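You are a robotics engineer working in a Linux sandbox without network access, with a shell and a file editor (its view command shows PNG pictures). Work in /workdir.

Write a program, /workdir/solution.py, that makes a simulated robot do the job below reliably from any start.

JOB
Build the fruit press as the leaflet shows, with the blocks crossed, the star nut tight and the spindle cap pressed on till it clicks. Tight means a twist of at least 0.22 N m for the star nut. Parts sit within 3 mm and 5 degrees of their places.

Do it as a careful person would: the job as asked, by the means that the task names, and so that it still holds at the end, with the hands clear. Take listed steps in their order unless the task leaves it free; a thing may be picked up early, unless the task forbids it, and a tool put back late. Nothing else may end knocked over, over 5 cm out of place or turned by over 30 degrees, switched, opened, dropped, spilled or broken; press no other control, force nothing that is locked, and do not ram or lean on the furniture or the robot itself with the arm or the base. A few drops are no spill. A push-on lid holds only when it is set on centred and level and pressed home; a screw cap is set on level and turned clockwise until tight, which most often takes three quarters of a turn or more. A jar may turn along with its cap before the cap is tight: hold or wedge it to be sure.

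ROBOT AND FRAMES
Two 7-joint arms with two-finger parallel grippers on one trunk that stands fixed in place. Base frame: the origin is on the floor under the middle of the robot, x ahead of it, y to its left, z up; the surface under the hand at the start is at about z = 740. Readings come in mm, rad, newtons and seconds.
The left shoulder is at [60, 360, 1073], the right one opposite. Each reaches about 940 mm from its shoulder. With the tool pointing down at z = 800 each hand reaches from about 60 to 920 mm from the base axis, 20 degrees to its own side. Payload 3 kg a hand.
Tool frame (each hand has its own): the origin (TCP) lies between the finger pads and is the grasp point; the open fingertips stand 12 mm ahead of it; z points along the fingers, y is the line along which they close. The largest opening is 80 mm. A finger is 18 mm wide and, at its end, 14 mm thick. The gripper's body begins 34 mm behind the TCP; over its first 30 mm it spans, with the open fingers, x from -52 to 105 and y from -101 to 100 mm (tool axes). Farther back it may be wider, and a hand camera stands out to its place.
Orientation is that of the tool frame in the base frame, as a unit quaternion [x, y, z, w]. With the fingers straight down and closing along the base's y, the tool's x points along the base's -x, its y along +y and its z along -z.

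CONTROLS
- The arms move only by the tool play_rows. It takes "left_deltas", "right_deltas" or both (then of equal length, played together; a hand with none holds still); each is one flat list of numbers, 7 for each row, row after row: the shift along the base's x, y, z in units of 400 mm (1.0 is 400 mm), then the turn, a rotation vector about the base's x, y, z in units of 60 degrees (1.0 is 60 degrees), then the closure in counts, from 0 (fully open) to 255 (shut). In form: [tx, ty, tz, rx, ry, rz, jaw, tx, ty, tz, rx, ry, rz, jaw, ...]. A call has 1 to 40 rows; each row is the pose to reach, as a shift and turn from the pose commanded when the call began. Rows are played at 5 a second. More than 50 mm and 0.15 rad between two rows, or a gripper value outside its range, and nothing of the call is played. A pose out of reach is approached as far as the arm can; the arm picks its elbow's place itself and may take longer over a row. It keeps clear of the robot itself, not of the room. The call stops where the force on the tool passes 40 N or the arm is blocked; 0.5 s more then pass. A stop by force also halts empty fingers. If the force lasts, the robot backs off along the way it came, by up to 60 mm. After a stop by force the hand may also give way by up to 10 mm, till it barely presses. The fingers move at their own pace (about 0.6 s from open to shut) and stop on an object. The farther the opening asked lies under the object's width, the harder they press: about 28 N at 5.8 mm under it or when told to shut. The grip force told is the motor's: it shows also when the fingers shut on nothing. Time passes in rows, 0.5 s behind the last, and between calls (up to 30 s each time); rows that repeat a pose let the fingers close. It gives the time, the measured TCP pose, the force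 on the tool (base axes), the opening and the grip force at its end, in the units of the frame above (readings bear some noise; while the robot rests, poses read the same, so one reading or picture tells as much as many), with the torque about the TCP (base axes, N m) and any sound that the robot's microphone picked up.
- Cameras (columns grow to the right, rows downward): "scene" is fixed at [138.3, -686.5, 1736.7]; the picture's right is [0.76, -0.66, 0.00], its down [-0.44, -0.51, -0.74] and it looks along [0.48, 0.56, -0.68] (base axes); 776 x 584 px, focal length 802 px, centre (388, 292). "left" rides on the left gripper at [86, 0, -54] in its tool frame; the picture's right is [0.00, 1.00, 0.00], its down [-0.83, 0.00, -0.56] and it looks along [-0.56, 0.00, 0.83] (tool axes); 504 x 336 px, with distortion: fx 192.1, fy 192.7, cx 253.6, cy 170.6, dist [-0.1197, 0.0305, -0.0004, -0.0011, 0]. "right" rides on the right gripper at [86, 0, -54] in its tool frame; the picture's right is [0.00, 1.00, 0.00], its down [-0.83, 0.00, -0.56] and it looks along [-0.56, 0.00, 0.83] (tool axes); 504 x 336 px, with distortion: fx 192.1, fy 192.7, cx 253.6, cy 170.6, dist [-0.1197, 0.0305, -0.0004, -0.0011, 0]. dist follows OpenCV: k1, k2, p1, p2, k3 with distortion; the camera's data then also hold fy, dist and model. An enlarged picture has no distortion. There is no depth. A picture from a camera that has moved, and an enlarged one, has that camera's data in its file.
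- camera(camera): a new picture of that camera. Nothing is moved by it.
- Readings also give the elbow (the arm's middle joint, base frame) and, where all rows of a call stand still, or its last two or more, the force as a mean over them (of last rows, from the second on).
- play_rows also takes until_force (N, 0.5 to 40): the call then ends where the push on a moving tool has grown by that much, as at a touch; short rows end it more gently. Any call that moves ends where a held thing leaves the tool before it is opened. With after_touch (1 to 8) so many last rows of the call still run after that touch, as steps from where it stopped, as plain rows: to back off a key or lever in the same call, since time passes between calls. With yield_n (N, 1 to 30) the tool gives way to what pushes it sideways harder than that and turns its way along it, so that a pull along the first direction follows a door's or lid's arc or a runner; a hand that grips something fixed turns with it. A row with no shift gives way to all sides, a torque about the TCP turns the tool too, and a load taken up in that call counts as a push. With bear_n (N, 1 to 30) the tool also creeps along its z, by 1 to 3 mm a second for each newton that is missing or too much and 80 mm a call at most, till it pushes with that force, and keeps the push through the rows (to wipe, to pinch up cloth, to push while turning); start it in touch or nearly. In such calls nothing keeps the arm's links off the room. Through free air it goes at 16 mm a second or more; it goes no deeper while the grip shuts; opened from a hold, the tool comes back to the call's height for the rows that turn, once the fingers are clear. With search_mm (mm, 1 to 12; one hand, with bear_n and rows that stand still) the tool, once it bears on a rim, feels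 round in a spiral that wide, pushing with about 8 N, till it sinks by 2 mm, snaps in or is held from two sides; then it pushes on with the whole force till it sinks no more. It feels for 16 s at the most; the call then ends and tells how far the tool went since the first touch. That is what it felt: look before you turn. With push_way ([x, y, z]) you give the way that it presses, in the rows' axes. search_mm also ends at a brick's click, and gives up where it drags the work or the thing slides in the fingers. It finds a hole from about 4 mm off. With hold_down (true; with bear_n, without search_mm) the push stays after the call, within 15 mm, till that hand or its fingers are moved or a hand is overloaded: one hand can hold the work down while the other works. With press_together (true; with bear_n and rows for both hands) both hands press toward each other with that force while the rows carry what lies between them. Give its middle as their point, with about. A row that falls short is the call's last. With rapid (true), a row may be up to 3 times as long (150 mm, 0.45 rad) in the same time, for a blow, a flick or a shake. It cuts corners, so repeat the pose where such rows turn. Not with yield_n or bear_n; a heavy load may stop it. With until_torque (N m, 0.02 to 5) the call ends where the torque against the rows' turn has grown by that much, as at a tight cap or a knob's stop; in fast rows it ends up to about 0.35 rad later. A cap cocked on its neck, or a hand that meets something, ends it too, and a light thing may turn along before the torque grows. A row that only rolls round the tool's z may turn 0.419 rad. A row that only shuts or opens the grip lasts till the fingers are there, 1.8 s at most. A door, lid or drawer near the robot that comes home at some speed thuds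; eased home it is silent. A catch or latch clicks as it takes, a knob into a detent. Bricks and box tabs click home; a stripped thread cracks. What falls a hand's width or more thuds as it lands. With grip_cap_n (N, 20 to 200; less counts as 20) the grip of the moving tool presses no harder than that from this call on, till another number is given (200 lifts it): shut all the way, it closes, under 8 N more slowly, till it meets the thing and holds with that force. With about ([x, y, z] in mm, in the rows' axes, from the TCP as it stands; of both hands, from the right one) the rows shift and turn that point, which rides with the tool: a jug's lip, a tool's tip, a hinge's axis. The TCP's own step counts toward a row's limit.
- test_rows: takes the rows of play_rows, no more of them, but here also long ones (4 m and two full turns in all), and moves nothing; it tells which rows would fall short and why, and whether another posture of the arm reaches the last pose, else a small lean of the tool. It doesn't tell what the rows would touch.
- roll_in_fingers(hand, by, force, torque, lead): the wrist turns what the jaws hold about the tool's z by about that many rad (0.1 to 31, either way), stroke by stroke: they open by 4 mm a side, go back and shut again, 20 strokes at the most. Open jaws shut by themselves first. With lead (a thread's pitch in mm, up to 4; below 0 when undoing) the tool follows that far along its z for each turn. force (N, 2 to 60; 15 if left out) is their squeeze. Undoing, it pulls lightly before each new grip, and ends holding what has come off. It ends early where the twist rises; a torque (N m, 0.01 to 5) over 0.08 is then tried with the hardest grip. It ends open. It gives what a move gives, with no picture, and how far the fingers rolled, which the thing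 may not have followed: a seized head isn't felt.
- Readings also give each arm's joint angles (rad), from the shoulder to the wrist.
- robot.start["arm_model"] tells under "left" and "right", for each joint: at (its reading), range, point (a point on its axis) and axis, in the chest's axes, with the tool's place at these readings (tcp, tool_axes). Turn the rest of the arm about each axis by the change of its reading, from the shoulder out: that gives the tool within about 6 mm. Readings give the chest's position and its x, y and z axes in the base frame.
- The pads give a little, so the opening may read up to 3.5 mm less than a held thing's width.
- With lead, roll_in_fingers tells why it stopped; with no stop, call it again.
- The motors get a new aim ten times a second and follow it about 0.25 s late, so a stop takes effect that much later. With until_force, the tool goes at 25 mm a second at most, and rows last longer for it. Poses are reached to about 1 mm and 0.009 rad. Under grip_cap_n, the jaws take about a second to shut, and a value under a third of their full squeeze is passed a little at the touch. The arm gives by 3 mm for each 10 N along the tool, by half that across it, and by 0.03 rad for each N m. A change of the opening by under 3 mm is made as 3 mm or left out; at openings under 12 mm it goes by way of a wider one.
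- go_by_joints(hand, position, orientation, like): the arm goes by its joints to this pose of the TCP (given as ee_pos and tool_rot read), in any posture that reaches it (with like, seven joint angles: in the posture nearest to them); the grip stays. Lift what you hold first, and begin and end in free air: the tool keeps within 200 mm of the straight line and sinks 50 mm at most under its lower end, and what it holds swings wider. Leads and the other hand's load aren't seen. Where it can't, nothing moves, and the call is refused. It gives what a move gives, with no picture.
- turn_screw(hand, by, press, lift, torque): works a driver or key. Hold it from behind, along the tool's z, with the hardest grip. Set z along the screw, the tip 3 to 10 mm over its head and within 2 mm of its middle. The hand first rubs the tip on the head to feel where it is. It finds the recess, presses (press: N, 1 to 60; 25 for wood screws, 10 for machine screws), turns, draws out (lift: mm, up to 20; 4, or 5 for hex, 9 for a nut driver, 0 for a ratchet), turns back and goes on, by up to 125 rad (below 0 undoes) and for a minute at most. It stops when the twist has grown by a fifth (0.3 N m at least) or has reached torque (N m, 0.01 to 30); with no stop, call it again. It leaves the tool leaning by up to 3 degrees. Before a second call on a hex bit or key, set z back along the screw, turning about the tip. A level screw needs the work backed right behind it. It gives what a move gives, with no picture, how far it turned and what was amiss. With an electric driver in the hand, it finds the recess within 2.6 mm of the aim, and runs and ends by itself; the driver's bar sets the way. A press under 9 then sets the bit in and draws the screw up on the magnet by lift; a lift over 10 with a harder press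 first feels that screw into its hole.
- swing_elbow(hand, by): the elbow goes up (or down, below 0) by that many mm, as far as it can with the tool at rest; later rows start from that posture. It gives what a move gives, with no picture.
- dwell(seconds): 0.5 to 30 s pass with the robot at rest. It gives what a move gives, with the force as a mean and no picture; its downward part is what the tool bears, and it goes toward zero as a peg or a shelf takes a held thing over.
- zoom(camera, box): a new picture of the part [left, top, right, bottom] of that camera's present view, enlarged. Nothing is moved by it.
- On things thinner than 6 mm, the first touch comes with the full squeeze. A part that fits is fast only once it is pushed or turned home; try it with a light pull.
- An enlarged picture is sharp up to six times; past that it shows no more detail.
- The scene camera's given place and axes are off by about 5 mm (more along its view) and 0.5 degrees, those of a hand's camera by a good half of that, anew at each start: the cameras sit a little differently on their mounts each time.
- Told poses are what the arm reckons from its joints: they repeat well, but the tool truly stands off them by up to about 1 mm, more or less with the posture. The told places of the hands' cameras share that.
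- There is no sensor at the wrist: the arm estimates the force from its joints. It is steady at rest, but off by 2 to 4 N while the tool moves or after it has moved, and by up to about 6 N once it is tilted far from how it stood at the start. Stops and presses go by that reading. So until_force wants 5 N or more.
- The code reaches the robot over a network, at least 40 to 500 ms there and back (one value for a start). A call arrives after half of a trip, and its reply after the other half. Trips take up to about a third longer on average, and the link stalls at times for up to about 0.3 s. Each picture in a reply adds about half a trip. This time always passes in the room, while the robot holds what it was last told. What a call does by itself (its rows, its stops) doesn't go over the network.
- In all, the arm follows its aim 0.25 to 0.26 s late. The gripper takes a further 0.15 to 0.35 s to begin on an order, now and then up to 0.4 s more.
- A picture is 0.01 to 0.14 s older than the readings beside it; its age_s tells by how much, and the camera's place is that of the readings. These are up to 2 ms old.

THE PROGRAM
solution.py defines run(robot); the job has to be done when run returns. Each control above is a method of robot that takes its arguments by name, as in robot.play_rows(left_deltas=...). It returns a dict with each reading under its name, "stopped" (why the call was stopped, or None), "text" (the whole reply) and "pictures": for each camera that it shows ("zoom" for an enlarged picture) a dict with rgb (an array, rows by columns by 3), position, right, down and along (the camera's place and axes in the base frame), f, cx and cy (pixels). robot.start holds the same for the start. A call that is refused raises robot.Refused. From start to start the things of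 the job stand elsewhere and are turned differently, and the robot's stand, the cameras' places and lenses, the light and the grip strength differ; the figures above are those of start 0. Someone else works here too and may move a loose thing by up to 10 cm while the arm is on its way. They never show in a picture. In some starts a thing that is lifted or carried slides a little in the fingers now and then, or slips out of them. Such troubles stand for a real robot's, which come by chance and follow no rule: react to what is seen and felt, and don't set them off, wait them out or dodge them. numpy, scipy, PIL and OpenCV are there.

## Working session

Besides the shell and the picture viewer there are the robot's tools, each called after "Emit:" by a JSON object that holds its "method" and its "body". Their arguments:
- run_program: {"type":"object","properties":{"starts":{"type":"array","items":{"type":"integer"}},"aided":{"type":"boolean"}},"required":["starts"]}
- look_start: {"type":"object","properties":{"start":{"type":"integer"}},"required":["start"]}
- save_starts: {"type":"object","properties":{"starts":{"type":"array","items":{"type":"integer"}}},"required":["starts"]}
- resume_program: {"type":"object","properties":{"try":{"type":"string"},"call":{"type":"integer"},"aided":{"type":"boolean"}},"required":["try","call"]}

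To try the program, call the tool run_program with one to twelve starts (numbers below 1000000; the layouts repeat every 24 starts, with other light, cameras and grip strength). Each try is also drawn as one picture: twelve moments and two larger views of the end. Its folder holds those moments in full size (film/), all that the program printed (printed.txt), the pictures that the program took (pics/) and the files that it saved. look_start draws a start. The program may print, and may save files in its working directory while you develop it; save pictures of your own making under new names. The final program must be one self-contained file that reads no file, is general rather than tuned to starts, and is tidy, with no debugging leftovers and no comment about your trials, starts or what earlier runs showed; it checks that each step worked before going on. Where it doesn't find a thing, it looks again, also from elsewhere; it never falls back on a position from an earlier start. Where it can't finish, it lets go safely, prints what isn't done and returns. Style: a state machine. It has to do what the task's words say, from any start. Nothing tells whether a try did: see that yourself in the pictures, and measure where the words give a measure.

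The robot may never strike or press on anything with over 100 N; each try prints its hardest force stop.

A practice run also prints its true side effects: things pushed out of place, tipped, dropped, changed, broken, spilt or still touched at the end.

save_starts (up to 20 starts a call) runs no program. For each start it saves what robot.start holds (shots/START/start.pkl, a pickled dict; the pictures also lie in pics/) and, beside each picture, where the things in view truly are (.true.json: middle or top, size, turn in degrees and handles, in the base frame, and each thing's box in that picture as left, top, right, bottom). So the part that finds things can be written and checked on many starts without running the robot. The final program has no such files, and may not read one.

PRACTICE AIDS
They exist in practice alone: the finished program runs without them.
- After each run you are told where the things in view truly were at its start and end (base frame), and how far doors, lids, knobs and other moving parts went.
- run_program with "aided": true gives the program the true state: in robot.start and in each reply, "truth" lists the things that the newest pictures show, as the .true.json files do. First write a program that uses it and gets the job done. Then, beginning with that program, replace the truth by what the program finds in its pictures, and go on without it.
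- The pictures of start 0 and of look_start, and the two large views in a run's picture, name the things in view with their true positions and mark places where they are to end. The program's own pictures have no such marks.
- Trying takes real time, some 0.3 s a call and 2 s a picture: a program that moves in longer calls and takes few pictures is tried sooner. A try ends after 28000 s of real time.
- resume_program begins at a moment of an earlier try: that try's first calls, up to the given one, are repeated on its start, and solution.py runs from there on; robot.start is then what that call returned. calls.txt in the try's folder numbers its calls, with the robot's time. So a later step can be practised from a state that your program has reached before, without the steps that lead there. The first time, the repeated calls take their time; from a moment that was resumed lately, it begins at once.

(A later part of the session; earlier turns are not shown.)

```bash
cd /workdir; cat src/c_*.py src/d_*.py
```

```text
# ---------------------------------------------------------------------------------------------
# Vision

CAMERA_IN_TOOL = pose((86.2, 0, -53.9), (0, -rad(34.21), 0)) @ upright((0, 0, 0), PI / 2)


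def edge_field(image, blur):
    """Edge directions as complex numbers of doubled angle, near 1 in size on any clear edge."""
    if blur > 1:
        image = cv2.GaussianBlur(image, (0, 0), 0.5 * blur)
    dx, dy = (cv2.Sobel(image, cv2.CV_32F, *order) * max(blur, 1) / 8 for order in ((1, 0), (0, 1)))
    xx, yy, xy = (dx * dx).sum(2), (dy * dy).sum(2), (dx * dy).sum(2)
    scale = cv2.dilate(xx + yy, np.ones((2 * round(blur) + 3,) * 2)) + 4 * np.median(xx + yy) + 4 * max(blur, 1) ** 2
    return cv2.GaussianBlur(np.dstack([(yy - xx) / scale, -2 * xy / scale]), (0, 0), min(blur, 0.3 + 0.7 * blur))


def doubled(tangents):
    angles = 2 * np.arctan2(tangents[..., 1], tangents[..., 0])
    return np.stack([np.cos(angles), np.sin(angles)], axis=-1)


def sample(image, pixels, border=cv2.BORDER_CONSTANT, method=cv2.INTER_LINEAR):
    pixels = np.asarray(pixels, np.float32)
    return cv2.remap(image, pixels[..., 0], pixels[..., 1], method, borderMode=border)


def span(reach, step):
    return np.arange(-round(reach / step), round(reach / step) + 1) * step


def lattice(x=(0,), y=(0,), z=(0,), rx=(0,), ry=(0,), rz=(0,)):
    """All combinations of these shifts and turns."""
    return np.array(np.meshgrid(x, y, z, rx, ry, rz), float).reshape(6, -1).T


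@dataclass
class Sighting:
    pose: np.ndarray
    score: float        # share of the edges in sight that the picture shows


class View:
    """An undistorted picture from a hand camera."""

    def __init__(self, picture, mount, width):
        told = np.eye(4)
        told[:3] = np.stack([picture[key] for key in ("right", "down", "along", "position")], axis=1)
        self.told = pose(place_of(told), rotvec_of(told))
        self.picture, self.width = picture, width
        self.tool = self.told @ inv(CAMERA_IN_TOOL)
        self.camera = self.told @ mount
        self.focal, self.centre = picture["f"], np.array([picture["cx"], picture["cy"]]) - 0.5
        self.image = cv2.GaussianBlur(np.asarray(picture["rgb"], np.float32), (0, 0), 0.6)
        self.fields = {}
        self.grain = float(np.median(norm(np.diff(self.image, axis=1), axis=2)))
        self.screens = [(PALM, self.tool @ PALM_IN_TOOL), *((FINGER, self.tool @ at) for at in fingers_at(width))]

    def pixels(self, points):
        seen = apply(inv(self.camera), points)
        return seen[..., :2] / np.maximum(seen[..., 2:], 1.0) * self.focal + self.centre

    def holds(self, pixels, margin=3):
        return ((pixels > margin) & (pixels < np.array(self.image.shape[1::-1]) - 1 - margin)).all(-1)

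    def scale_at(self, point):
        """Pixels to a mm."""
        return self.focal / max(apply(inv(self.camera), point)[2], 1.0)

    def sees(self, points, screens=(), margin=0.5):
        seen = self.holds(self.pixels(points))
        for shape, where in (*self.screens, *screens):
            back = inv(where)
            seen[seen] = ~shape.hides(apply(back, points[seen]), apply(back, place_of(self.camera)), margin)
        return seen

    def colours(self, points):
        return sample(self.image, self.pixels(points)[None], cv2.BORDER_REPLICATE)[0]

    def edges_of(self, shape, where, screens):
        """The edge points in sight and their tangents, in the shape's axes."""
        points, tangents = shape.edges(apply(inv(where), place_of(self.camera)))
        seen = self.sees(apply(where, points), screens)
        return points[seen], tangents[seen]

    def ways(self, points, tangents, where):
        return unit(self.pixels(apply(where, points + 0.1 * tangents)) - self.pixels(apply(where, points)))

    def sweep(self, shape, guess, axes, steps, screens=(), blur=1.0, count=1):
        """Of the guess moved by each step, given in those axes, the distinct poses that lie best on edges."""
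        points, tangents = self.edges_of(shape, guess, screens)
        if len(points) < 8:
            return [guess]
        few = np.linspace(0, len(points) - 1, min(len(points), 300)).astype(int)
        points, tangents = points[few], tangents[few]
        directions, scores = self.directions(blur), np.zeros(len(steps))
        for turn in np.unique(steps[:, 3:], axis=0):
            chosen = (steps[:, 3:] == turn).all(1)
            swung = axes @ pose(rotvec=turn) @ inv(axes) @ guess
            found = sample(directions, self.pixels(apply(swung, points) + (steps[chosen, :3] @ axes[:3, :3].T)[:, None]))
            scores[chosen] = (found * doubled(self.ways(points, tangents, swung))).sum(2).mean(1)
        poses, outlines = [], []
        for step in steps[np.argsort(-scores)[:60 * count - 59]]:
            where = axes @ pose(step[:3], step[3:]) @ inv(axes) @ guess
            outline = self.pixels(apply(where, points))
            if len(poses) < count and all(norm(outline - other, axis=1).max() > 5 * blur for other in outlines):
                poses.append(where)
                outlines.append(outline)
        return poses

    def directions(self, blur):
        if blur not in self.fields:
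            self.fields[blur] = edge_field(self.image, blur)
        return self.fields[blur]

    def nearest_edges(self, pixels, ways, reach):
        """For each pixel, how far across its way an edge lies, and how strong that is."""
        across = turned(ways, PI / 2)
        steps = np.arange(-reach - 1, reach + 1.01, 0.5)
        profile = np.mean([sample(self.image, pixels[:, None] + steps[:, None] * across[:, None] + along * ways[:, None],
                                  cv2.BORDER_REPLICATE, cv2.INTER_CUBIC) for along in (-1.5, 0, 1.5)], axis=0)
        slope = norm(profile[:, 2:] - profile[:, :-2], axis=2)
        before, here, after, steps = slope[:, :-2], slope[:, 1:-1], slope[:, 2:], steps[2:-2]
        merit = np.minimum(here, 25) * np.exp(-(steps / reach) ** 2) * ((here >= before) & (here > after))
        best = np.arange(len(pixels)), merit.argmax(1)
        bend = np.minimum(before[best] - 2 * here[best] + after[best], -1e-6)
        offsets = steps[best[1]] + 0.25 * np.clip((before[best] - after[best]) / bend, -1, 1)
        return offsets, here[best] * (merit[best] > 0) * (here[best] > 1.5 + 1.5 * self.grain)

    def fit(self, shape, start, axes, spread, screens=(), reaches=(3, 2, 2)):
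        """The pose near the start whose edges lie on the picture's; spread says how freely it may move."""
        points, tangents = self.edges_of(shape, start, screens)
        if len(points) < 8:
            return Sighting(start, 0.0)
        change, where = np.zeros(6), start
        for reach in reaches:
            ways = self.ways(points, tangents, where)
            across, pixels = turned(ways, PI / 2), self.pixels(apply(where, points))
            offsets, strength = self.nearest_edges(pixels, ways, reach)

            def misses(amounts):
                moved = axes @ pose(amounts[:3], amounts[3:]) @ inv(axes) @ start
                return ((self.pixels(apply(moved, points)) - pixels) * across).sum(1) - offsets

            slopes = np.stack([(misses(change + 1e-4 * way) - misses(change)) / 1e-4 for way in np.eye(6)], axis=1)
            for _ in range(4):
                miss = misses(change)
                weights = np.minimum(strength / 15, 1) / (1 + (miss / (0.25 * reach)) ** 2) / 0.7 ** 2
                change -= np.linalg.solve(slopes.T @ (slopes * weights[:, None]) + np.diag(np.power(spread, -2.0)),
                                          slopes.T @ (weights * miss) + change / np.square(spread))
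            where = axes @ pose(change[:3], change[3:]) @ inv(axes) @ start
        along = (sample(self.directions(1.0), self.pixels(apply(where, points))[None])[0] * doubled(ways)).sum(1)
        return Sighting(where, float(np.mean((abs(misses(change)) < 1.2) & (strength > 0) & (along > 0.05))))

    def locate(self, shape, guess, reach, rise=0.0, twist=0.0, screens=(), count=1):
        """Finds a thing that stands level within reach of the guess, sideways, in height and in yaw."""
        pixel = 1 / self.scale_at(apply(guess, shape.points.mean(0)))
        axes = shift(*place_of(guess))
        if reach <= 1.5 * pixel:
            return self.fit(shape, guess, axes, (3, 3, max(rise, 1e-3), 1e-5, 1e-5, max(twist, 1e-5)), screens)
        step, size = max(reach / 10, pixel), norm(shape.points[:, :2], axis=1).max()
        steps = lattice(span(reach, step), span(reach, step), span(rise, 2.5 * step), rz=span(twist, 1.5 * step / size))
        nearer = (2.5 * step if step > 1.5 * pixel else 0.0, min(rise, 6 * step), min(twist, 3 * step / size))
        return max((self.locate(shape, where, *nearer, screens)
                    for where in self.sweep(shape, guess, axes, steps, screens, max(1.0, 0.5 * step / pixel), count)),
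                   key=lambda sighting: sighting.score)


class Plan:
    """A raster over the work area: rows along x, columns along y."""

    def __init__(self, low, high, cell):
        self.low, self.cell = np.array(low, float), cell
        self.x, self.y = np.meshgrid(np.arange(low[0], high[0], cell), np.arange(low[1], high[1], cell), indexing="ij")

    def points(self, z):
        return np.dstack([self.x, self.y, np.full(self.x.shape, z)])

    def cells(self, points):
        index = np.round((np.asarray(points)[..., :2] - self.low) / self.cell).astype(int)
        index = np.clip(index, 0, np.subtract(self.x.shape, 1))
        return index[..., 0], index[..., 1]


def sketch_of(shape):
    """The level edges that show from above, by height."""
    points, tangents = shape.edges(np.array([0, 0, 1e4]))
    shown = (points[:, 2] > shape.bounds[:, 2].min() + 3.5) & (abs(tangents[:, 2]) < 0.1)
    return {z: (points[shown & level, :2], tangents[shown & level, :2])
            for z in np.unique(points[shown, 2]) for level in [points[:, 2] == z]}


def proposals(view, sketch, period, support, count):
    """The likeliest poses of a thing that stands about at the support's height, in a view from above."""
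    x, y = place_of(view.camera)[:2]
    plan = Plan((x - 220, y - 360), (x + 330, y + 360), 1.4)
    size = tuple(cv2.getOptimalDFTSize(n) for n in plan.x.shape)
    spectra = {}
    for z in sketch:
        pixels = view.pixels(plan.points(support + z))
        found = edge_field(sample(view.image, pixels, cv2.BORDER_REPLICATE), 0.8) * view.holds(pixels)[..., None]
        spectra[z] = cv2.dft(np.pad(found, [(0, size[0] - found.shape[0]), (0, size[1] - found.shape[1]), (0, 0)]))
    radius = max(norm(points, axis=1).max() for points, _ in sketch.values())
    best, yaws = np.full(size, -1.0), np.zeros(size)
    for yaw in np.linspace(0, period, int(period * radius / 3.5) + 1, endpoint=False):
        product = 0
        for z, (points, tangents) in sketch.items():
            stencil = np.zeros((*size, 2), np.float32)
            index = np.round(turned(points, yaw) / plan.cell).astype(int) % size
            np.add.at(stencil, (index[:, 0], index[:, 1]), doubled(turned(tangents, yaw)[:, ::-1]))
            product = product + cv2.mulSpectrums(spectra[z], cv2.dft(stencil), 0, conjB=True)
        score = cv2.idft(product, flags=cv2.DFT_SCALE)[..., 0] / sum(len(points) for points, _ in sketch.values())
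        yaws[score > best] = yaw
        best = np.maximum(best, score)
    best = best[:plan.x.shape[0], :plan.x.shape[1]]
    peaks = np.argwhere((best == cv2.dilate(best, np.ones((13, 13)))) & (best > 0.1))
    peaks = peaks[np.argsort(-best[tuple(peaks.T)])[:count]]
    return [upright((plan.x[i, j], plan.y[i, j], support), yaws[i, j]) for i, j in peaks]


# ---------------------------------------------------------------------------------------------
# Arms

class Trouble(Exception):
    """A step didn't go as planned; perhaps because the given thing isn't where it was."""

    def __init__(self, text, missing=None):
        super().__init__(text)
        self.missing = missing


WRIST_BACK, WRIST_ASIDE, MAX_STRETCH = 206.0, 88.0, 712.0
ROLL_RANGE = (-3.7, 2.05)       # of the last joint, as far as the elbow stays up
FULL_OPENING = 80.0
FOREARM_SECTION = np.vstack([at_height(circle(62 * np.cos(dip), 16), -62 * np.sin(dip)) for dip in rad([0, 25, 50, 75])])


class Arm:
    """One arm with its gripper and camera."""

    def __init__(self, robot, side):
        self.robot, self.side = robot, side
        self.shoulder = np.add(robot.start["chest position"], robot.start["arm_model"][side]["point"][0])
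        self.sense = 1.0 if side == "left" else -1.0
        self.lens = robot.start["pictures"][side]
        self.mount = np.eye(4)          # the true camera in the told one
        self.calibrated = False
        self.offset = np.zeros(3)       # the camera's account of the TCP less the reading
        self.opening = FULL_OPENING
        self.read(robot.start)
        self.home = self.tool

    def read(self, reply):
        self.reply = reply
        self.told = pose(reply[self.side + "_ee_pos"], Rotation.from_quat(reply[self.side + "_tool_rot"]).as_rotvec())
        self.width = reply[self.side + "_grip_width"]
        self.force = np.array(reply[self.side + "_contact_force"])
        self.torque = np.array(reply[self.side + "_ft_torque"])

    @property
    def tool(self):
        return shift(*self.offset) @ self.told

    @property
    def rest(self):
        return hand_pose((430, self.sense * 460, 1060), -self.sense * PI / 2)

    def bearing(self, point):
        return np.arctan2(point[1] - self.shoulder[1], point[0] - self.shoulder[0])

    def wrist(self, tool):
        """Where the forearm ends for a pose, as long as it is unrolled."""
        axis, ray = tool[:3, 2], place_of(tool) - self.shoulder
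        return place_of(tool) - WRIST_BACK * axis - WRIST_ASIDE * unit(ray - (ray @ axis) * axis)

    def forearm(self, tool):
        """Points on the forearm's underside, where it lies as low as it can."""
        wrist = self.wrist(tool)
        return np.vstack([wrist + along * unit(self.shoulder - wrist) + FOREARM_SECTION for along in (0, 50, 100)])

    def posture(self, tool):
        """Shoulder-to-wrist distance and last joint's angle for a pose."""
        wrist, middle = self.wrist(tool), sum(ROLL_RANGE) / 2
        x, y = (wrist - place_of(tool)) @ tool[:3, :2]
        return norm(wrist - self.shoulder), middle + wrap(self.sense * np.arctan2(y, x) - middle)

    def clockwise_room(self, tool):
        """How far the hand can turn clockwise from a pose."""
        roll = self.posture(tool)[1]
        return roll - ROLL_RANGE[0] if self.side == "left" else ROLL_RANGE[1] - roll

    def strain(self, tool):
        """0 for an easy pose, more near the arm's limits and infinite beyond them."""
        stretch, roll = self.posture(tool)
        spare = min(roll - ROLL_RANGE[0], ROLL_RANGE[1] - roll)
        if stretch > MAX_STRETCH or spare < 0:
            return np.inf
        return max(0.0, 1 - (MAX_STRETCH - stretch) / 40) + max(0.0, 1 - spare / 0.4)

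    def drawn_in(self, tool):
        """The pose, drawn level toward the shoulder as far as it takes to reach it."""
        for _ in range(3):
            excess = max(0.0, self.posture(tool)[0] - MAX_STRETCH - 3)
            tool = shift(*excess * unit((self.shoulder - place_of(tool))[:2])) @ tool
        return tool

    def vantage(self, target, yaw, lean, distance, aside=0.0):
        """A pose whose camera has the target that far ahead, and that far toward the picture's top."""
        tool = hand_pose((0, 0, 0), yaw, lean)
        return self.drawn_in(shift(*target - apply(tool @ CAMERA_IN_TOOL, (0, -aside, distance))) @ tool)

    def heading(self, tool):
        """The pose's yaw, unwound as the last joint has to be to get there."""
        rough = self.bearing(place_of(tool)) + self.sense * self.posture(tool)[1]
        return rough + wrap(yaw_of(tool) - rough)

    def between(self, start, goal, pace=40.0, turn_pace=0.13):
        """Evenly spaced poses up to the goal, turning the way that the last joint allows."""
        yaws = self.heading(start), self.heading(goal)
        first, last = (pose(rotvec=(0, 0, -yaw)) @ end for yaw, end in zip(yaws, (start, goal)))
        tip = rotvec_of(last @ inv(first))
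        distance = norm(place_of(goal) - place_of(start))
        count = int(max(distance / pace, np.hypot(yaws[1] - yaws[0], norm(tip)) / turn_pace)) + 1
        steps = []
        for share in np.arange(1, count + 1) / count:
            step = pose(rotvec=(0, 0, yaws[0] + share * (yaws[1] - yaws[0]))) @ pose(rotvec=share * tip) @ first
            step[:3, 3] = place_of(start) + share * (place_of(goal) - place_of(start))
            steps.append(self.drawn_in(step))
        return steps

    def play(self, steps, **options):
        """Plays poses as rows. Returns why the arm stopped early, or None."""
        closure, start = 255 * (1 - self.opening / FULL_OPENING), self.tool
        while steps:
            count = 1
            while count < min(len(steps), 40) and apart(start, steps[count])[1] < 2.9:
                count += 1
            batch, steps = steps[:count], steps[count:]
            rows = [float(value) for step in batch for value in
                    (*(place_of(step) - place_of(start)) / 400, *rotvec_of(step @ inv(start)) / (PI / 3), closure)]
            self.read(self.robot.play_rows(**{self.side + "_deltas": rows}, **options))
            start = batch[-1]
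            distance, angle = apart(self.tool, start)
            if self.reply["stopped"] or distance > 15 or angle > 0.1:
                return self.reply["stopped"] or "it fell short"
        return None

    def move(self, *goals, pace=40.0, **options):
        steps = []
        for start, goal in zip((self.tool, *goals), goals):
            steps += self.between(start, goal, pace)
            steps.append(steps[-1])
        return self.play(steps, **options)

    def go(self, *goals, **options):
        """A move through free air, which nothing may stop."""
        stopped = self.move(*goals, **options)
        if stopped:
            raise Trouble(f"the {self.side} arm stopped on its way: {stopped}")

    def screw(self, axis, angle, lead, pace, **options):
        """Turns clockwise round an upright axis, sinking by the lead for each turn."""
        turns = np.linspace(0, angle, int(angle / pace) + 2)[1:]
        steps = [upright(axis - (0, 0, lead * turn / (2 * PI)), -turn) @ shift(*-axis) @ self.tool for turn in turns]
        return self.play(steps + 2 * steps[-1:], **options)

    def settle(self, goal, within):
        for _ in range(3):
            if norm(place_of(self.tool - goal) * (1, 1, 0.5)) < within:
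                break
            self.go(goal, pace=10.0)

    def raise_elbow(self):
        """Swings the elbow back up if it has drifted round the line from shoulder to wrist."""
        line = unit(apply(self.tool, (0, 0, -WRIST_BACK)) - self.shoulder)
        elbow = self.reply[self.side + "_elbow"] - self.shoulder
        aside = elbow - (elbow @ line) * line
        sag = norm(aside) * norm(line[:2]) - aside[2]
        if sag > 30:
            self.read(self.robot.swing_elbow(hand=self.side, by=float(sag)))

    def set_opening(self, opening, **options):
        self.opening = float(np.clip(opening, 0, FULL_OPENING))
        self.play([self.tool] * 3, **options)

    def spans(self, width):
        """Whether the shut jaws stand as they do on a thing of that width."""
        return width - 4.5 < self.width < width + 2

    def look(self, points, least=28.0):
        """An enlarged picture that holds the given points."""
        height, width = self.lens["rgb"].shape[:2]
        seen = apply(inv(self.tool @ CAMERA_IN_TOOL @ self.mount), points)
        flat = seen[:, :2] / np.maximum(seen[:, 2:], 1.0)
        square = np.minimum((flat ** 2).sum(1, keepdims=True), 3.0)
        k1, k2 = self.lens["dist"][:2]
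        pixels = flat * (1 + k1 * square + k2 * square ** 2) * self.lens["f"] + (self.lens["cx"], self.lens["cy"])
        low, high = np.clip([pixels.min(0), pixels.max(0)], 0, (width, height))
        half = np.array([width / height, 1.0])
        half = half * np.clip(((high - low) / 2 / half).max(), least, height / 2 - 0.01)
        middle = np.clip((low + high) / 2, half, (width, height) - half)
        box = [float(value) for value in (*(middle - half), *(middle + half))]
        view = View(self.robot.zoom(camera=self.side, box=box)["pictures"]["zoom"], self.mount, self.width)
        self.offset = place_of(view.tool) - place_of(self.told)
        return view
```

```bash
cd /workdir; cat src/e_*.py src/f_*.py src/g_*.py
```

```text
# ---------------------------------------------------------------------------------------------
# The parts and the leaflet's steps

@dataclass(eq=False)
class Grip:
    tool: np.ndarray        # the TCP in the part's axes
    width: float            # of the part between the pads
    slack: float            # how much wider the jaws stand open round it
    cost: float = 0.0
    builds: bool = True     # False for a grip that only serves to set the part aside

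    def __post_init__(self):
        self.skin = apply(self.tool, hand_skin(min(self.width + self.slack, FULL_OPENING)))


@dataclass(eq=False)
class Kind:
    name: str
    shape: Shape
    period: float           # the turn after which it looks the same; 0 if it is round
    least: float            # the score that a sighting needs
    grips: list = field(default_factory=list)
    spots: np.ndarray = None        # where its colour shows
    tint: callable = None           # tells from the colours there whether it can be this kind

    def __post_init__(self):
        self.sketch, self.skin = sketch_of(self.shape), self.shape.skin()

    def twins(self, where):
        """All poses that stand for the same place."""
        return [where @ upright((0, 0, 0), turn) for turn in np.arange(0, 2 * PI - 1e-6, self.period or rad(15))]


def redness(colours):
    red, green, blue = np.moveaxis(colours, -1, 0)
    return (red - green - 1.2 * abs(green - blue)) / (red + green + blue + 30)


def is_red(colours):
    return np.median(redness(colours)) > 0.07


def is_warm(colours):
    red, green, blue = np.median(colours, axis=0)
    return red > 1.15 * blue and red > 0.9 * green and green > 0.9 * blue


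def is_dotted(colours):
    return colours.mean(1).std() > 0.06 * colours.mean() and np.median(redness(colours)) < 0.05


def is_black(colours):
    colour = np.median(colours, axis=0)
    return colour.max() < 85 and np.ptp(colour) < 8 + 0.3 * colour.max()


def low_grips(width, slack, yaw=0.0, ahead=0.0, cost=0.0, builds=True):
    """Grips whose fingertips reach down almost to the part's foot, at several leans."""
    return [Grip(upright((0, 0, 0), yaw) @ hand_pose((ahead, 0, 2 + 12 * np.cos(lean) + 9 * abs(np.sin(lean))), 0, lean),
                 width, slack, cost + extra, builds and lean >= 0)
            for lean, extra in zip(rad([-25, 0, 15, 28, 40]), (0.6, 0.3, 0.0, 0.1, 0.3))]


FRAME_KIND = Kind("frame", FRAME, PI / 5, 0.6,
                  [Grip(hand_pose((0, 0, 165), 0, rad(lean)), 14.1, 30) for lean in (0, 15, 28)])
RACK_KIND = Kind("rack", RACK, 2 * PI, 0.45)
FULL_RACK = Kind("rack", LOADED_RACK, 2 * PI, 0.5, [], at_height(rectangle(-170, -100, -80, 80), 0), is_warm)
DRAIN = Kind("drain plate", drain_shape(), 0, 0.55, [Grip(hand_pose((3, 0, 20.5), 0, rad(38)), 25.4, 10)],
             at_height(np.vstack([circle(radius, 20) for radius in (20, 27, 34, 41)]), 4), is_dotted)
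HALF_PLATE = Kind("half plate", half_plate_shape(), 2 * PI, 0.7,
                  [Grip(hand_pose((0, 23.5, 47), PI / 2, rad(15)), 21.8, 5),
                   *(Grip(hand_pose((0, 30, 42), yaw, rad(lean)), width, 12, builds=False) for lean in (0, 20, 35)
                     for yaw, width in ((0, 28.2), (PI / 2, 21.8), (PI, 28.2), (-PI / 2, 21.8)))],
                  at_height([(30, 8), (-30, 8), (25, 25), (-25, 25)], 11.8), is_warm)
STAVE = Kind("stave", stave_shape(), PI, 0.5, [Grip(hand_pose((3, 0, 77), 0, rad(38)), 8, 8)])
BLOCK = Kind("block", block_shape(), PI, 0.72,
             [Grip(hand_pose((12, 0, 20), 0, rad(25)), 30, 7),
              *(Grip(hand_pose((0, 0, 17), 0, rad(lean)), 30, 12, builds=False) for lean in (0, 35))],
             at_height([(x, y) for x in (-35, -20, 20, 35) for y in (-7, 7)], 18), is_warm)
WASHER = Kind("washer", washer_shape(), 0, 0.76, low_grips(32.2, 12), at_height(circle(12, 12), 10), is_warm)
NUT = Kind("star nut", nut_shape(), PI / 2, 0.66,
           low_grips(57.8, 10) + low_grips(45.9, 10, PI / 4, ahead=19, cost=0.5, builds=False)[2:]
           + low_grips(13, 10, ahead=27, cost=1.0, builds=False),
           at_height(np.vstack([circle(radius, 4, -PI / 4, 7 * PI / 4) for radius in (11, 17, 23)]), 17), is_red)
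CAP = Kind("spindle cap", cap_shape(), 0, 0.72, low_grips(22.2, 12), at_height(circle(6, 8), 15), is_black)


@dataclass(eq=False)
class Step:
    number: int             # in the leaflet; steps of one number may be taken in any order
    kind: Kind
    seat: np.ndarray        # the part's pose in the frame's axes
    entry: float            # height of the part's foot where the frame begins to guide it
    slide: float = 0.0      # the last bit of the way, which the fingers can't follow


STEPS = [
    Step(2, DRAIN, shift(z=FLOOR), SPINDLE_TOP, slide=31.0),
    *(Step(3, HALF_PLATE, upright((0, 0, FLOOR + 4), yaw), RING_TOP) for yaw in (0, PI)),
    *(Step(4, STAVE, upright((0, 0, FLOOR), angle) @ upright((SLOT_RADIUS, 0, 0), PI / 2), RING_TOP)
      for angle in np.arange(10) * PI / 5),
    Step(5, BLOCK, upright((0, 0, 110.0), PI / 2), SPINDLE_TOP),
    Step(6, BLOCK, shift(z=128.0), SPINDLE_TOP),
    Step(7, WASHER, shift(z=146.0), SPINDLE_TOP),
    NUT_STEP := Step(8, NUT, shift(z=167.0), SPINDLE_TOP),
    CAP_STEP := Step(9, CAP, shift(z=175.0), SPINDLE_TOP),
]
WRENCH = Grip(hand_pose((0, 0, 16), PI / 4), 35.7, 24)      # the pads lie between the star nut's arms
NUT_HOME, LEAD = 156.0, 2.0


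@dataclass(eq=False)
class Thing:
    kind: Kind
    pose: np.ndarray        # None while it is sought


@dataclass(eq=False)
class Fitted:
    """A part that is built in and goes where the frame goes."""
    kind: Kind
    frame: Thing
    seat: np.ndarray

    @property
    def pose(self):
        return self.frame.pose @ self.seat


# ---------------------------------------------------------------------------------------------
# The bench: what stands where

TABLE, BOARD = 740.0, 750.0
FINE, COARSE = Plan((360, -720), (1060, 760), 1.0), Plan((480, -600), (1000, 640), 2.0)


def disc(radius):
    return cv2.getStructuringElement(cv2.MORPH_ELLIPSE, (2 * round(radius) + 1,) * 2)


class Relief:
    """How high the given things reach over each spot of the table."""

    MARGINS = (0, 1, 3, 6, 12)

    def __init__(self, things):
        heights = np.full(FINE.x.shape, TABLE, np.float32)
        pieces = [apply(thing.pose, np.vstack([at_height(corners, z) for z in levels]))
                  for thing in things for corners, *levels in thing.kind.shape.pieces]
        for corners in sorted(pieces, key=lambda corners: corners[:, 2].max()):
            outline = np.round(16 * (corners[:, :2] - FINE.low) / FINE.cell)[:, ::-1].astype(np.int32)
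            cv2.fillConvexPoly(heights, cv2.convexHull(outline), float(corners[:, 2].max()), shift=4)
        self.grown = {margin: cv2.dilate(heights, disc(margin)) for margin in self.MARGINS}

    def height(self, points, margin=0):
        return self.grown[margin][FINE.cells(points)]

    def overlap(self, points, margin):
        """How far the points have to rise to clear everything that is within the margin sideways."""
        return float((self.height(points, margin) - points[:, 2]).max())

    def crowding(self, points):
        """0 for points that have room, more for tight ones and infinite for those that touch."""
        for margin, cost in ((12, 0.0), (6, 0.3), (3, 0.8), (1, 2.0), (0, 4.0)):
            if self.overlap(points, margin) < 0:
                return cost
        return np.inf


class Bench:
    """The frame, the rack, the loose parts and the ones built in."""

    def __init__(self):
        self.frame, self.rack = Thing(FRAME_KIND, None), Thing(RACK_KIND, None)
        self.loose = []
        self.built = {}                                 # step: fitted part
        self.tight = self.clicked = False
        self.room = np.zeros(COARSE.x.shape)            # how far bare surface extends round each spot

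    @property
    def front(self):
        """How near to the robot the table is known to come."""
        return apply(self.rack.pose, RACK.bounds)[:, 0].min() - 10

    def press(self):
        return [] if self.frame.pose is None else [self.frame, *self.built.values()]

    def things(self, without=None):
        things = [*([] if without is self.frame else self.press()), self.rack, *self.loose]
        return [thing for thing in things if thing is not without and thing.pose is not None]

    def forget(self, thing):
        if thing in self.loose:
            self.loose.remove(thing)
        thing.pose = None

    def relief(self, without=None):
        return Relief(self.things(without))

    def screens(self, point, without=None, within=220.0):
        return [(thing.kind.shape, thing.pose) for thing in self.things(without)
                if norm((place_of(thing.pose) - point)[:2]) < within]

    def lacking(self, kind):
        needed = sum(step.kind is kind and step not in self.built for step in STEPS)
        return needed - sum(thing.kind is kind for thing in self.loose)

    def note_room(self, view):
        """Marks the surface that this view from above shows without any edge."""
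        points = COARSE.points(TABLE + 4)
        flat = np.log(sample(view.image, view.pixels(points), cv2.BORDER_REPLICATE) + 25)
        slope = np.hypot(*(norm(cv2.Sobel(flat, cv2.CV_32F, *order), axis=2) for order in ((1, 0), (0, 1)))) / 8
        bare = (slope < 0.13) & view.sees(points.reshape(-1, 3), margin=4).reshape(slope.shape)
        room = COARSE.cell * cv2.distanceTransform(np.pad(bare, 1).astype(np.uint8), cv2.DIST_L2, 5)[1:-1, 1:-1]
        self.room = np.maximum(self.room, room)

    def sightings(self, kind, views, count):
        """Where things of this kind seem to stand, the likeliest first."""
        relief, found = self.relief(), []
        for view in views:
            for guess in proposals(view, kind.sketch, kind.period, TABLE + 5, count):
                support = BOARD if kind is FULL_RACK else max(relief.height(place_of(guess)), TABLE + 2)
                screens = self.screens(place_of(guess))
                if support > BOARD + 3 or view.sees(apply(guess, kind.shape.points), screens).mean() < 0.6:
                    continue
                sighting = view.locate(kind.shape, guess, 4, 8, 0.08 if kind.period else 0, screens)
                if kind.tint is None or kind.tint(view.colours(apply(sighting.pose, kind.spots))):
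                    eye, spot = place_of(view.camera), place_of(sighting.pose)
                    sighting.pose[:3, 3] = eye + (spot - eye) * (support - eye[2]) / (spot[2] - eye[2])
                    found.append(sighting)
        return sorted((sighting for sighting in found if sighting.score >= kind.least), key=lambda s: -s.score)

    def is_vacant(self, thing):
        points = apply(thing.pose, 0.85 * thing.kind.skin)
        return np.mean(self.relief().height(points) > place_of(thing.pose)[2] + 11) < 0.1

    def find_frame(self, views):
        for sighting in self.sightings(FRAME_KIND, views, 2)[:1]:
            def spout_redness(where):
                spout = apply(where, SPOUT)
                seen = [redness(view.colours(spout))[view.sees(spout, [(FRAME, where)], -8)] for view in views]
                return np.concatenate([*seen, [0.0]]).mean()
            self.frame.pose = max(FRAME_KIND.twins(sighting.pose), key=spout_redness)

    def find_rack(self, views):
        """Finds the rack with its staves still in it."""
        for sighting in self.sightings(FULL_RACK, views, 2)[:1]:
            self.rack.pose = sighting.pose
            self.loose += [Thing(STAVE, self.rack.pose @ slot) for slot in RACK_SLOTS]

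    def find_parts(self, views):
        for kind in (DRAIN, HALF_PLATE, BLOCK, NUT, WASHER, CAP):
            for sighting in self.sightings(kind, views, 6) if self.lacking(kind) else ():
                thing = Thing(kind, sighting.pose)
                if self.lacking(kind) and self.is_vacant(thing):
                    self.loose.append(thing)


# ---------------------------------------------------------------------------------------------
# Planning

HOVER = 60.0


@dataclass
class Hold:
    """A way to have a hand on a thing at some place."""
    cost: float
    arm: Arm
    grip: Grip
    pose: np.ndarray        # the twin of the thing's pose that the grip refers to


@dataclass
class Job:
    """One thing to be carried to one place."""
    thing: Thing
    arm: Arm
    grip: Grip
    grasp: np.ndarray       # the TCP in the thing's axes
    target: np.ndarray      # the thing's pose at the end; in the frame's axes if it is built in
    step: Step = None
    cost: float = 0.0
    tries: int = 0

    @classmethod
    def joining(cls, thing, take, leave, step=None, axes=np.eye(4)):
        turn = inv(thing.pose) @ take.pose
        return cls(thing, take.arm, take.grip, turn @ take.grip.tool, inv(axes) @ leave.pose @ inv(turn), step,
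                   take.cost + leave.cost + take.grip.cost)


def cheapest(options):
    return min((option for option in options if option and option.cost < np.inf),
               key=lambda option: option.cost, default=None)


def hold_at(arm, grip, twins, relief, low=0.0, high=HOVER):
    """The easiest of the twins for this grip, with the hand between these two lifts."""
    best = None
    for twin in twins:
        tool = twin @ grip.tool
        cost = max(arm.strain(shift(z=lift) @ tool) for lift in (low, high)) + 0.02 * abs(arm.posture(tool)[1] + PI / 2)
        if cost < (best.cost if best else np.inf):
            points = np.vstack([apply(twin, grip.skin), arm.forearm(tool)]) + (0, 0, low)
            best = cheapest([best, Hold(cost + relief.crowding(points), arm, grip, twin)])
    return best


class Planner:
    """Chooses hands, grips and places."""

    def __init__(self, bench, arms):
        self.bench, self.arms = bench, arms

    def holds(self, kind, where, relief, grips, low=0.0, high=HOVER):
        twins = kind.twins(where)
        found = (hold_at(arm, grip, twins, relief, low, high) for arm in self.arms for grip in grips)
        return sorted(filter(None, found), key=lambda hold: hold.cost + hold.grip.cost)

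    def takes(self, thing):
        return self.holds(thing.kind, thing.pose, self.bench.relief(without=thing), thing.kind.grips)

    def seatings(self, step, frame, relief):
        grips = [grip for grip in step.kind.grips if grip.builds]
        return self.holds(step.kind, frame @ step.seat, relief, grips, step.slide, step.entry - step.seat[2, 3] + 20)

    def next_job(self):
        """Builds in a part of the first open step, or else sets one where that can be done."""
        bench = self.bench
        steps = [step for step in STEPS if step not in bench.built]
        relief = bench.relief()
        seatings = {step: self.seatings(step, bench.frame.pose, relief) for step in steps if step.number == steps[0].number}
        takes = {thing: self.takes(thing) for thing in bench.loose if thing.kind is steps[0].kind}
        job = cheapest(Job.joining(thing, take, leave, step, bench.frame.pose)
                       for step in seatings for leave in seatings[step] for thing in takes for take in takes[thing]
                       if take.arm is leave.arm and take.grip is leave.grip)
        if job is None or job.cost > 4.5:
            aside = cheapest(self.set_aside(thing, takes[thing], sum(seatings.values(), [])) for thing in takes)
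            job = aside if aside and (job is None or aside.cost + 3 < job.cost) else job
        if job is None:
            raise Trouble(f"no hand can bring a {steps[0].kind.name} to its place")
        return job

    def wrench_hold(self, nut):
        """The hold on the star nut that allows the longest stroke."""
        holds = [Hold(arm.strain(tool) - arm.clockwise_room(tool) + (0.0 if arm.calibrated else 9.0), arm, WRENCH, twin)
                 for arm in self.arms for twin in NUT.twins(nut.pose) for tool in [twin @ WRENCH.tool]
                 if arm.strain(shift(z=30) @ tool) < 1]
        if not holds:
            raise Trouble("no hand can turn the star nut")
        return cheapest(holds)

    def bare_spots(self, thing, away_from):
        """Places on the work surface with room for the thing."""
        bench, relief = self.bench, self.bench.relief()
        radius = np.ptp(thing.kind.skin[:, :2], axis=0).max() / 2
        spots = COARSE.points(TABLE + 2)[::10, ::10][bench.room[::10, ::10] > radius + 8]
        known = np.array([place_of(other.pose) for other in bench.things()])
        spots = spots[(spots[:, 0] > bench.front + radius) & (spots[:, 0] < known[:, 0].mean())
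                      & (spots[:, 1] > known[:, 1].min() - 20) & (spots[:, 1] < known[:, 1].max())]
        spots[:, 2] = np.maximum(relief.height(spots), spots[:, 2])
        around = at_height(np.vstack([circle(share * radius, 12) for share in (0.4, 1.0)]), 1.0)
        return [spot for spot in spots if spot[2] <= BOARD and relief.overlap(spot + around, 12) < 0
                and norm((spot - away_from)[:2]) > 170]

    def set_aside(self, thing, takes, seatings, frame=None):
        """A job that leaves the thing where a grip of the seatings can take it."""
        frame = self.bench.frame.pose if frame is None else frame
        kind, jobs = thing.kind, []
        relief = Relief([*self.bench.things(without=thing), Thing(FRAME_KIND, frame)])
        later = list({(hold.arm, hold.grip): hold for hold in seatings[::-1]}.values())[-3:]
        for spot in self.bare_spots(thing, place_of(frame)):
            for yaw in np.arange(0, kind.period or 0.1, rad(30)):
                twins = kind.twins(upright(spot, yaw))[::1 if kind.period else 2]
                again = cheapest(hold_at(hold.arm, hold.grip, twins, relief) for hold in later)
                for take in takes[:3] if again else ():
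                    leave = hold_at(take.arm, take.grip, twins, relief)
                    if leave:
                        jobs.append(Job.joining(thing, take, leave))
                        jobs[-1].cost += (again.cost + norm(spot - place_of(thing.pose)) / 1000
                                          + 20 / self.bench.room[COARSE.cells(spot)])
        return cheapest(jobs)

    def frame_place(self):
        """Where the frame should stand for both arms to reach all of it."""
        bench, best = self.bench, (np.inf, self.bench.frame.pose)
        here, board = bench.frame.pose, Relief([bench.rack])
        carriers = {kind: min(self.arms, key=lambda arm: sum(norm(place_of(thing.pose) - arm.shoulder)
                                                             for thing in bench.loose if thing.kind is kind))
                    for kind in (HALF_PLATE, STAVE, BLOCK)}
        for dx, dy, _, _, _, turn in lattice(-np.arange(0, 221, 20), span(36, 12), rz=span(rad(60), rad(12))):
            where = shift(dx, dy) @ here @ upright((0, 0, 0), turn)
            feet = apply(where, at_height(FEET, 0))
            under_pan = norm((feet - place_of(here))[:, :2], axis=1) < PAN_RADIUS + 5
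            room = np.where(under_pan, 30, bench.room[COARSE.cells(feet)])
            if room.min() < 16 or feet[:, 0].min() < bench.front + 10 or board.height(feet, 12).max() > TABLE:
                continue
            stretches = [min(arm.posture(twin @ step.kind.grips[0].tool)[0] for twin in step.kind.twins(where @ step.seat))
                         for step in STEPS if step not in bench.built and (arm := carriers.get(step.kind))]
            cost = max([*stretches, MAX_STRETCH - 35]) + np.hypot(dx, dy) / 25 + 6 * abs(turn) - min(room.min(), 30) / 4
            best = min(best, (cost, where), key=lambda option: option[0])
        return best[1]

    def arranging_job(self, goal):
        """Clears the frame's new place of small parts, then carries the frame there; None once it is there."""
        bench, frame = self.bench, self.bench.frame
        distance, angle = apart(frame.pose, goal)
        if distance < 15 and angle < rad(8):
            return None
        for thing in bench.loose:
            if thing.kind in (WASHER, NUT, CAP) and norm((place_of(thing.pose) - place_of(goal))[:2]) < 150:
                step = next(step for step in STEPS if step.kind is thing.kind)
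                job = self.set_aside(thing, self.takes(thing), self.seatings(step, goal, Relief([])), goal)
                if job:
                    return job
        relief, jobs = bench.relief(without=frame), []
        for arm in self.arms:
            for grip in FRAME_KIND.grips:
                for twin in FRAME_KIND.twins(frame.pose):
                    holds = [hold_at(arm, grip, [end], relief) for end in (twin, goal @ inv(frame.pose) @ twin)]
                    if all(holds):
                        jobs.append(Job.joining(frame, *holds))
                        jobs[-1].cost += 0.0 if arm.calibrated else 0.5
        return cheapest(jobs)
```

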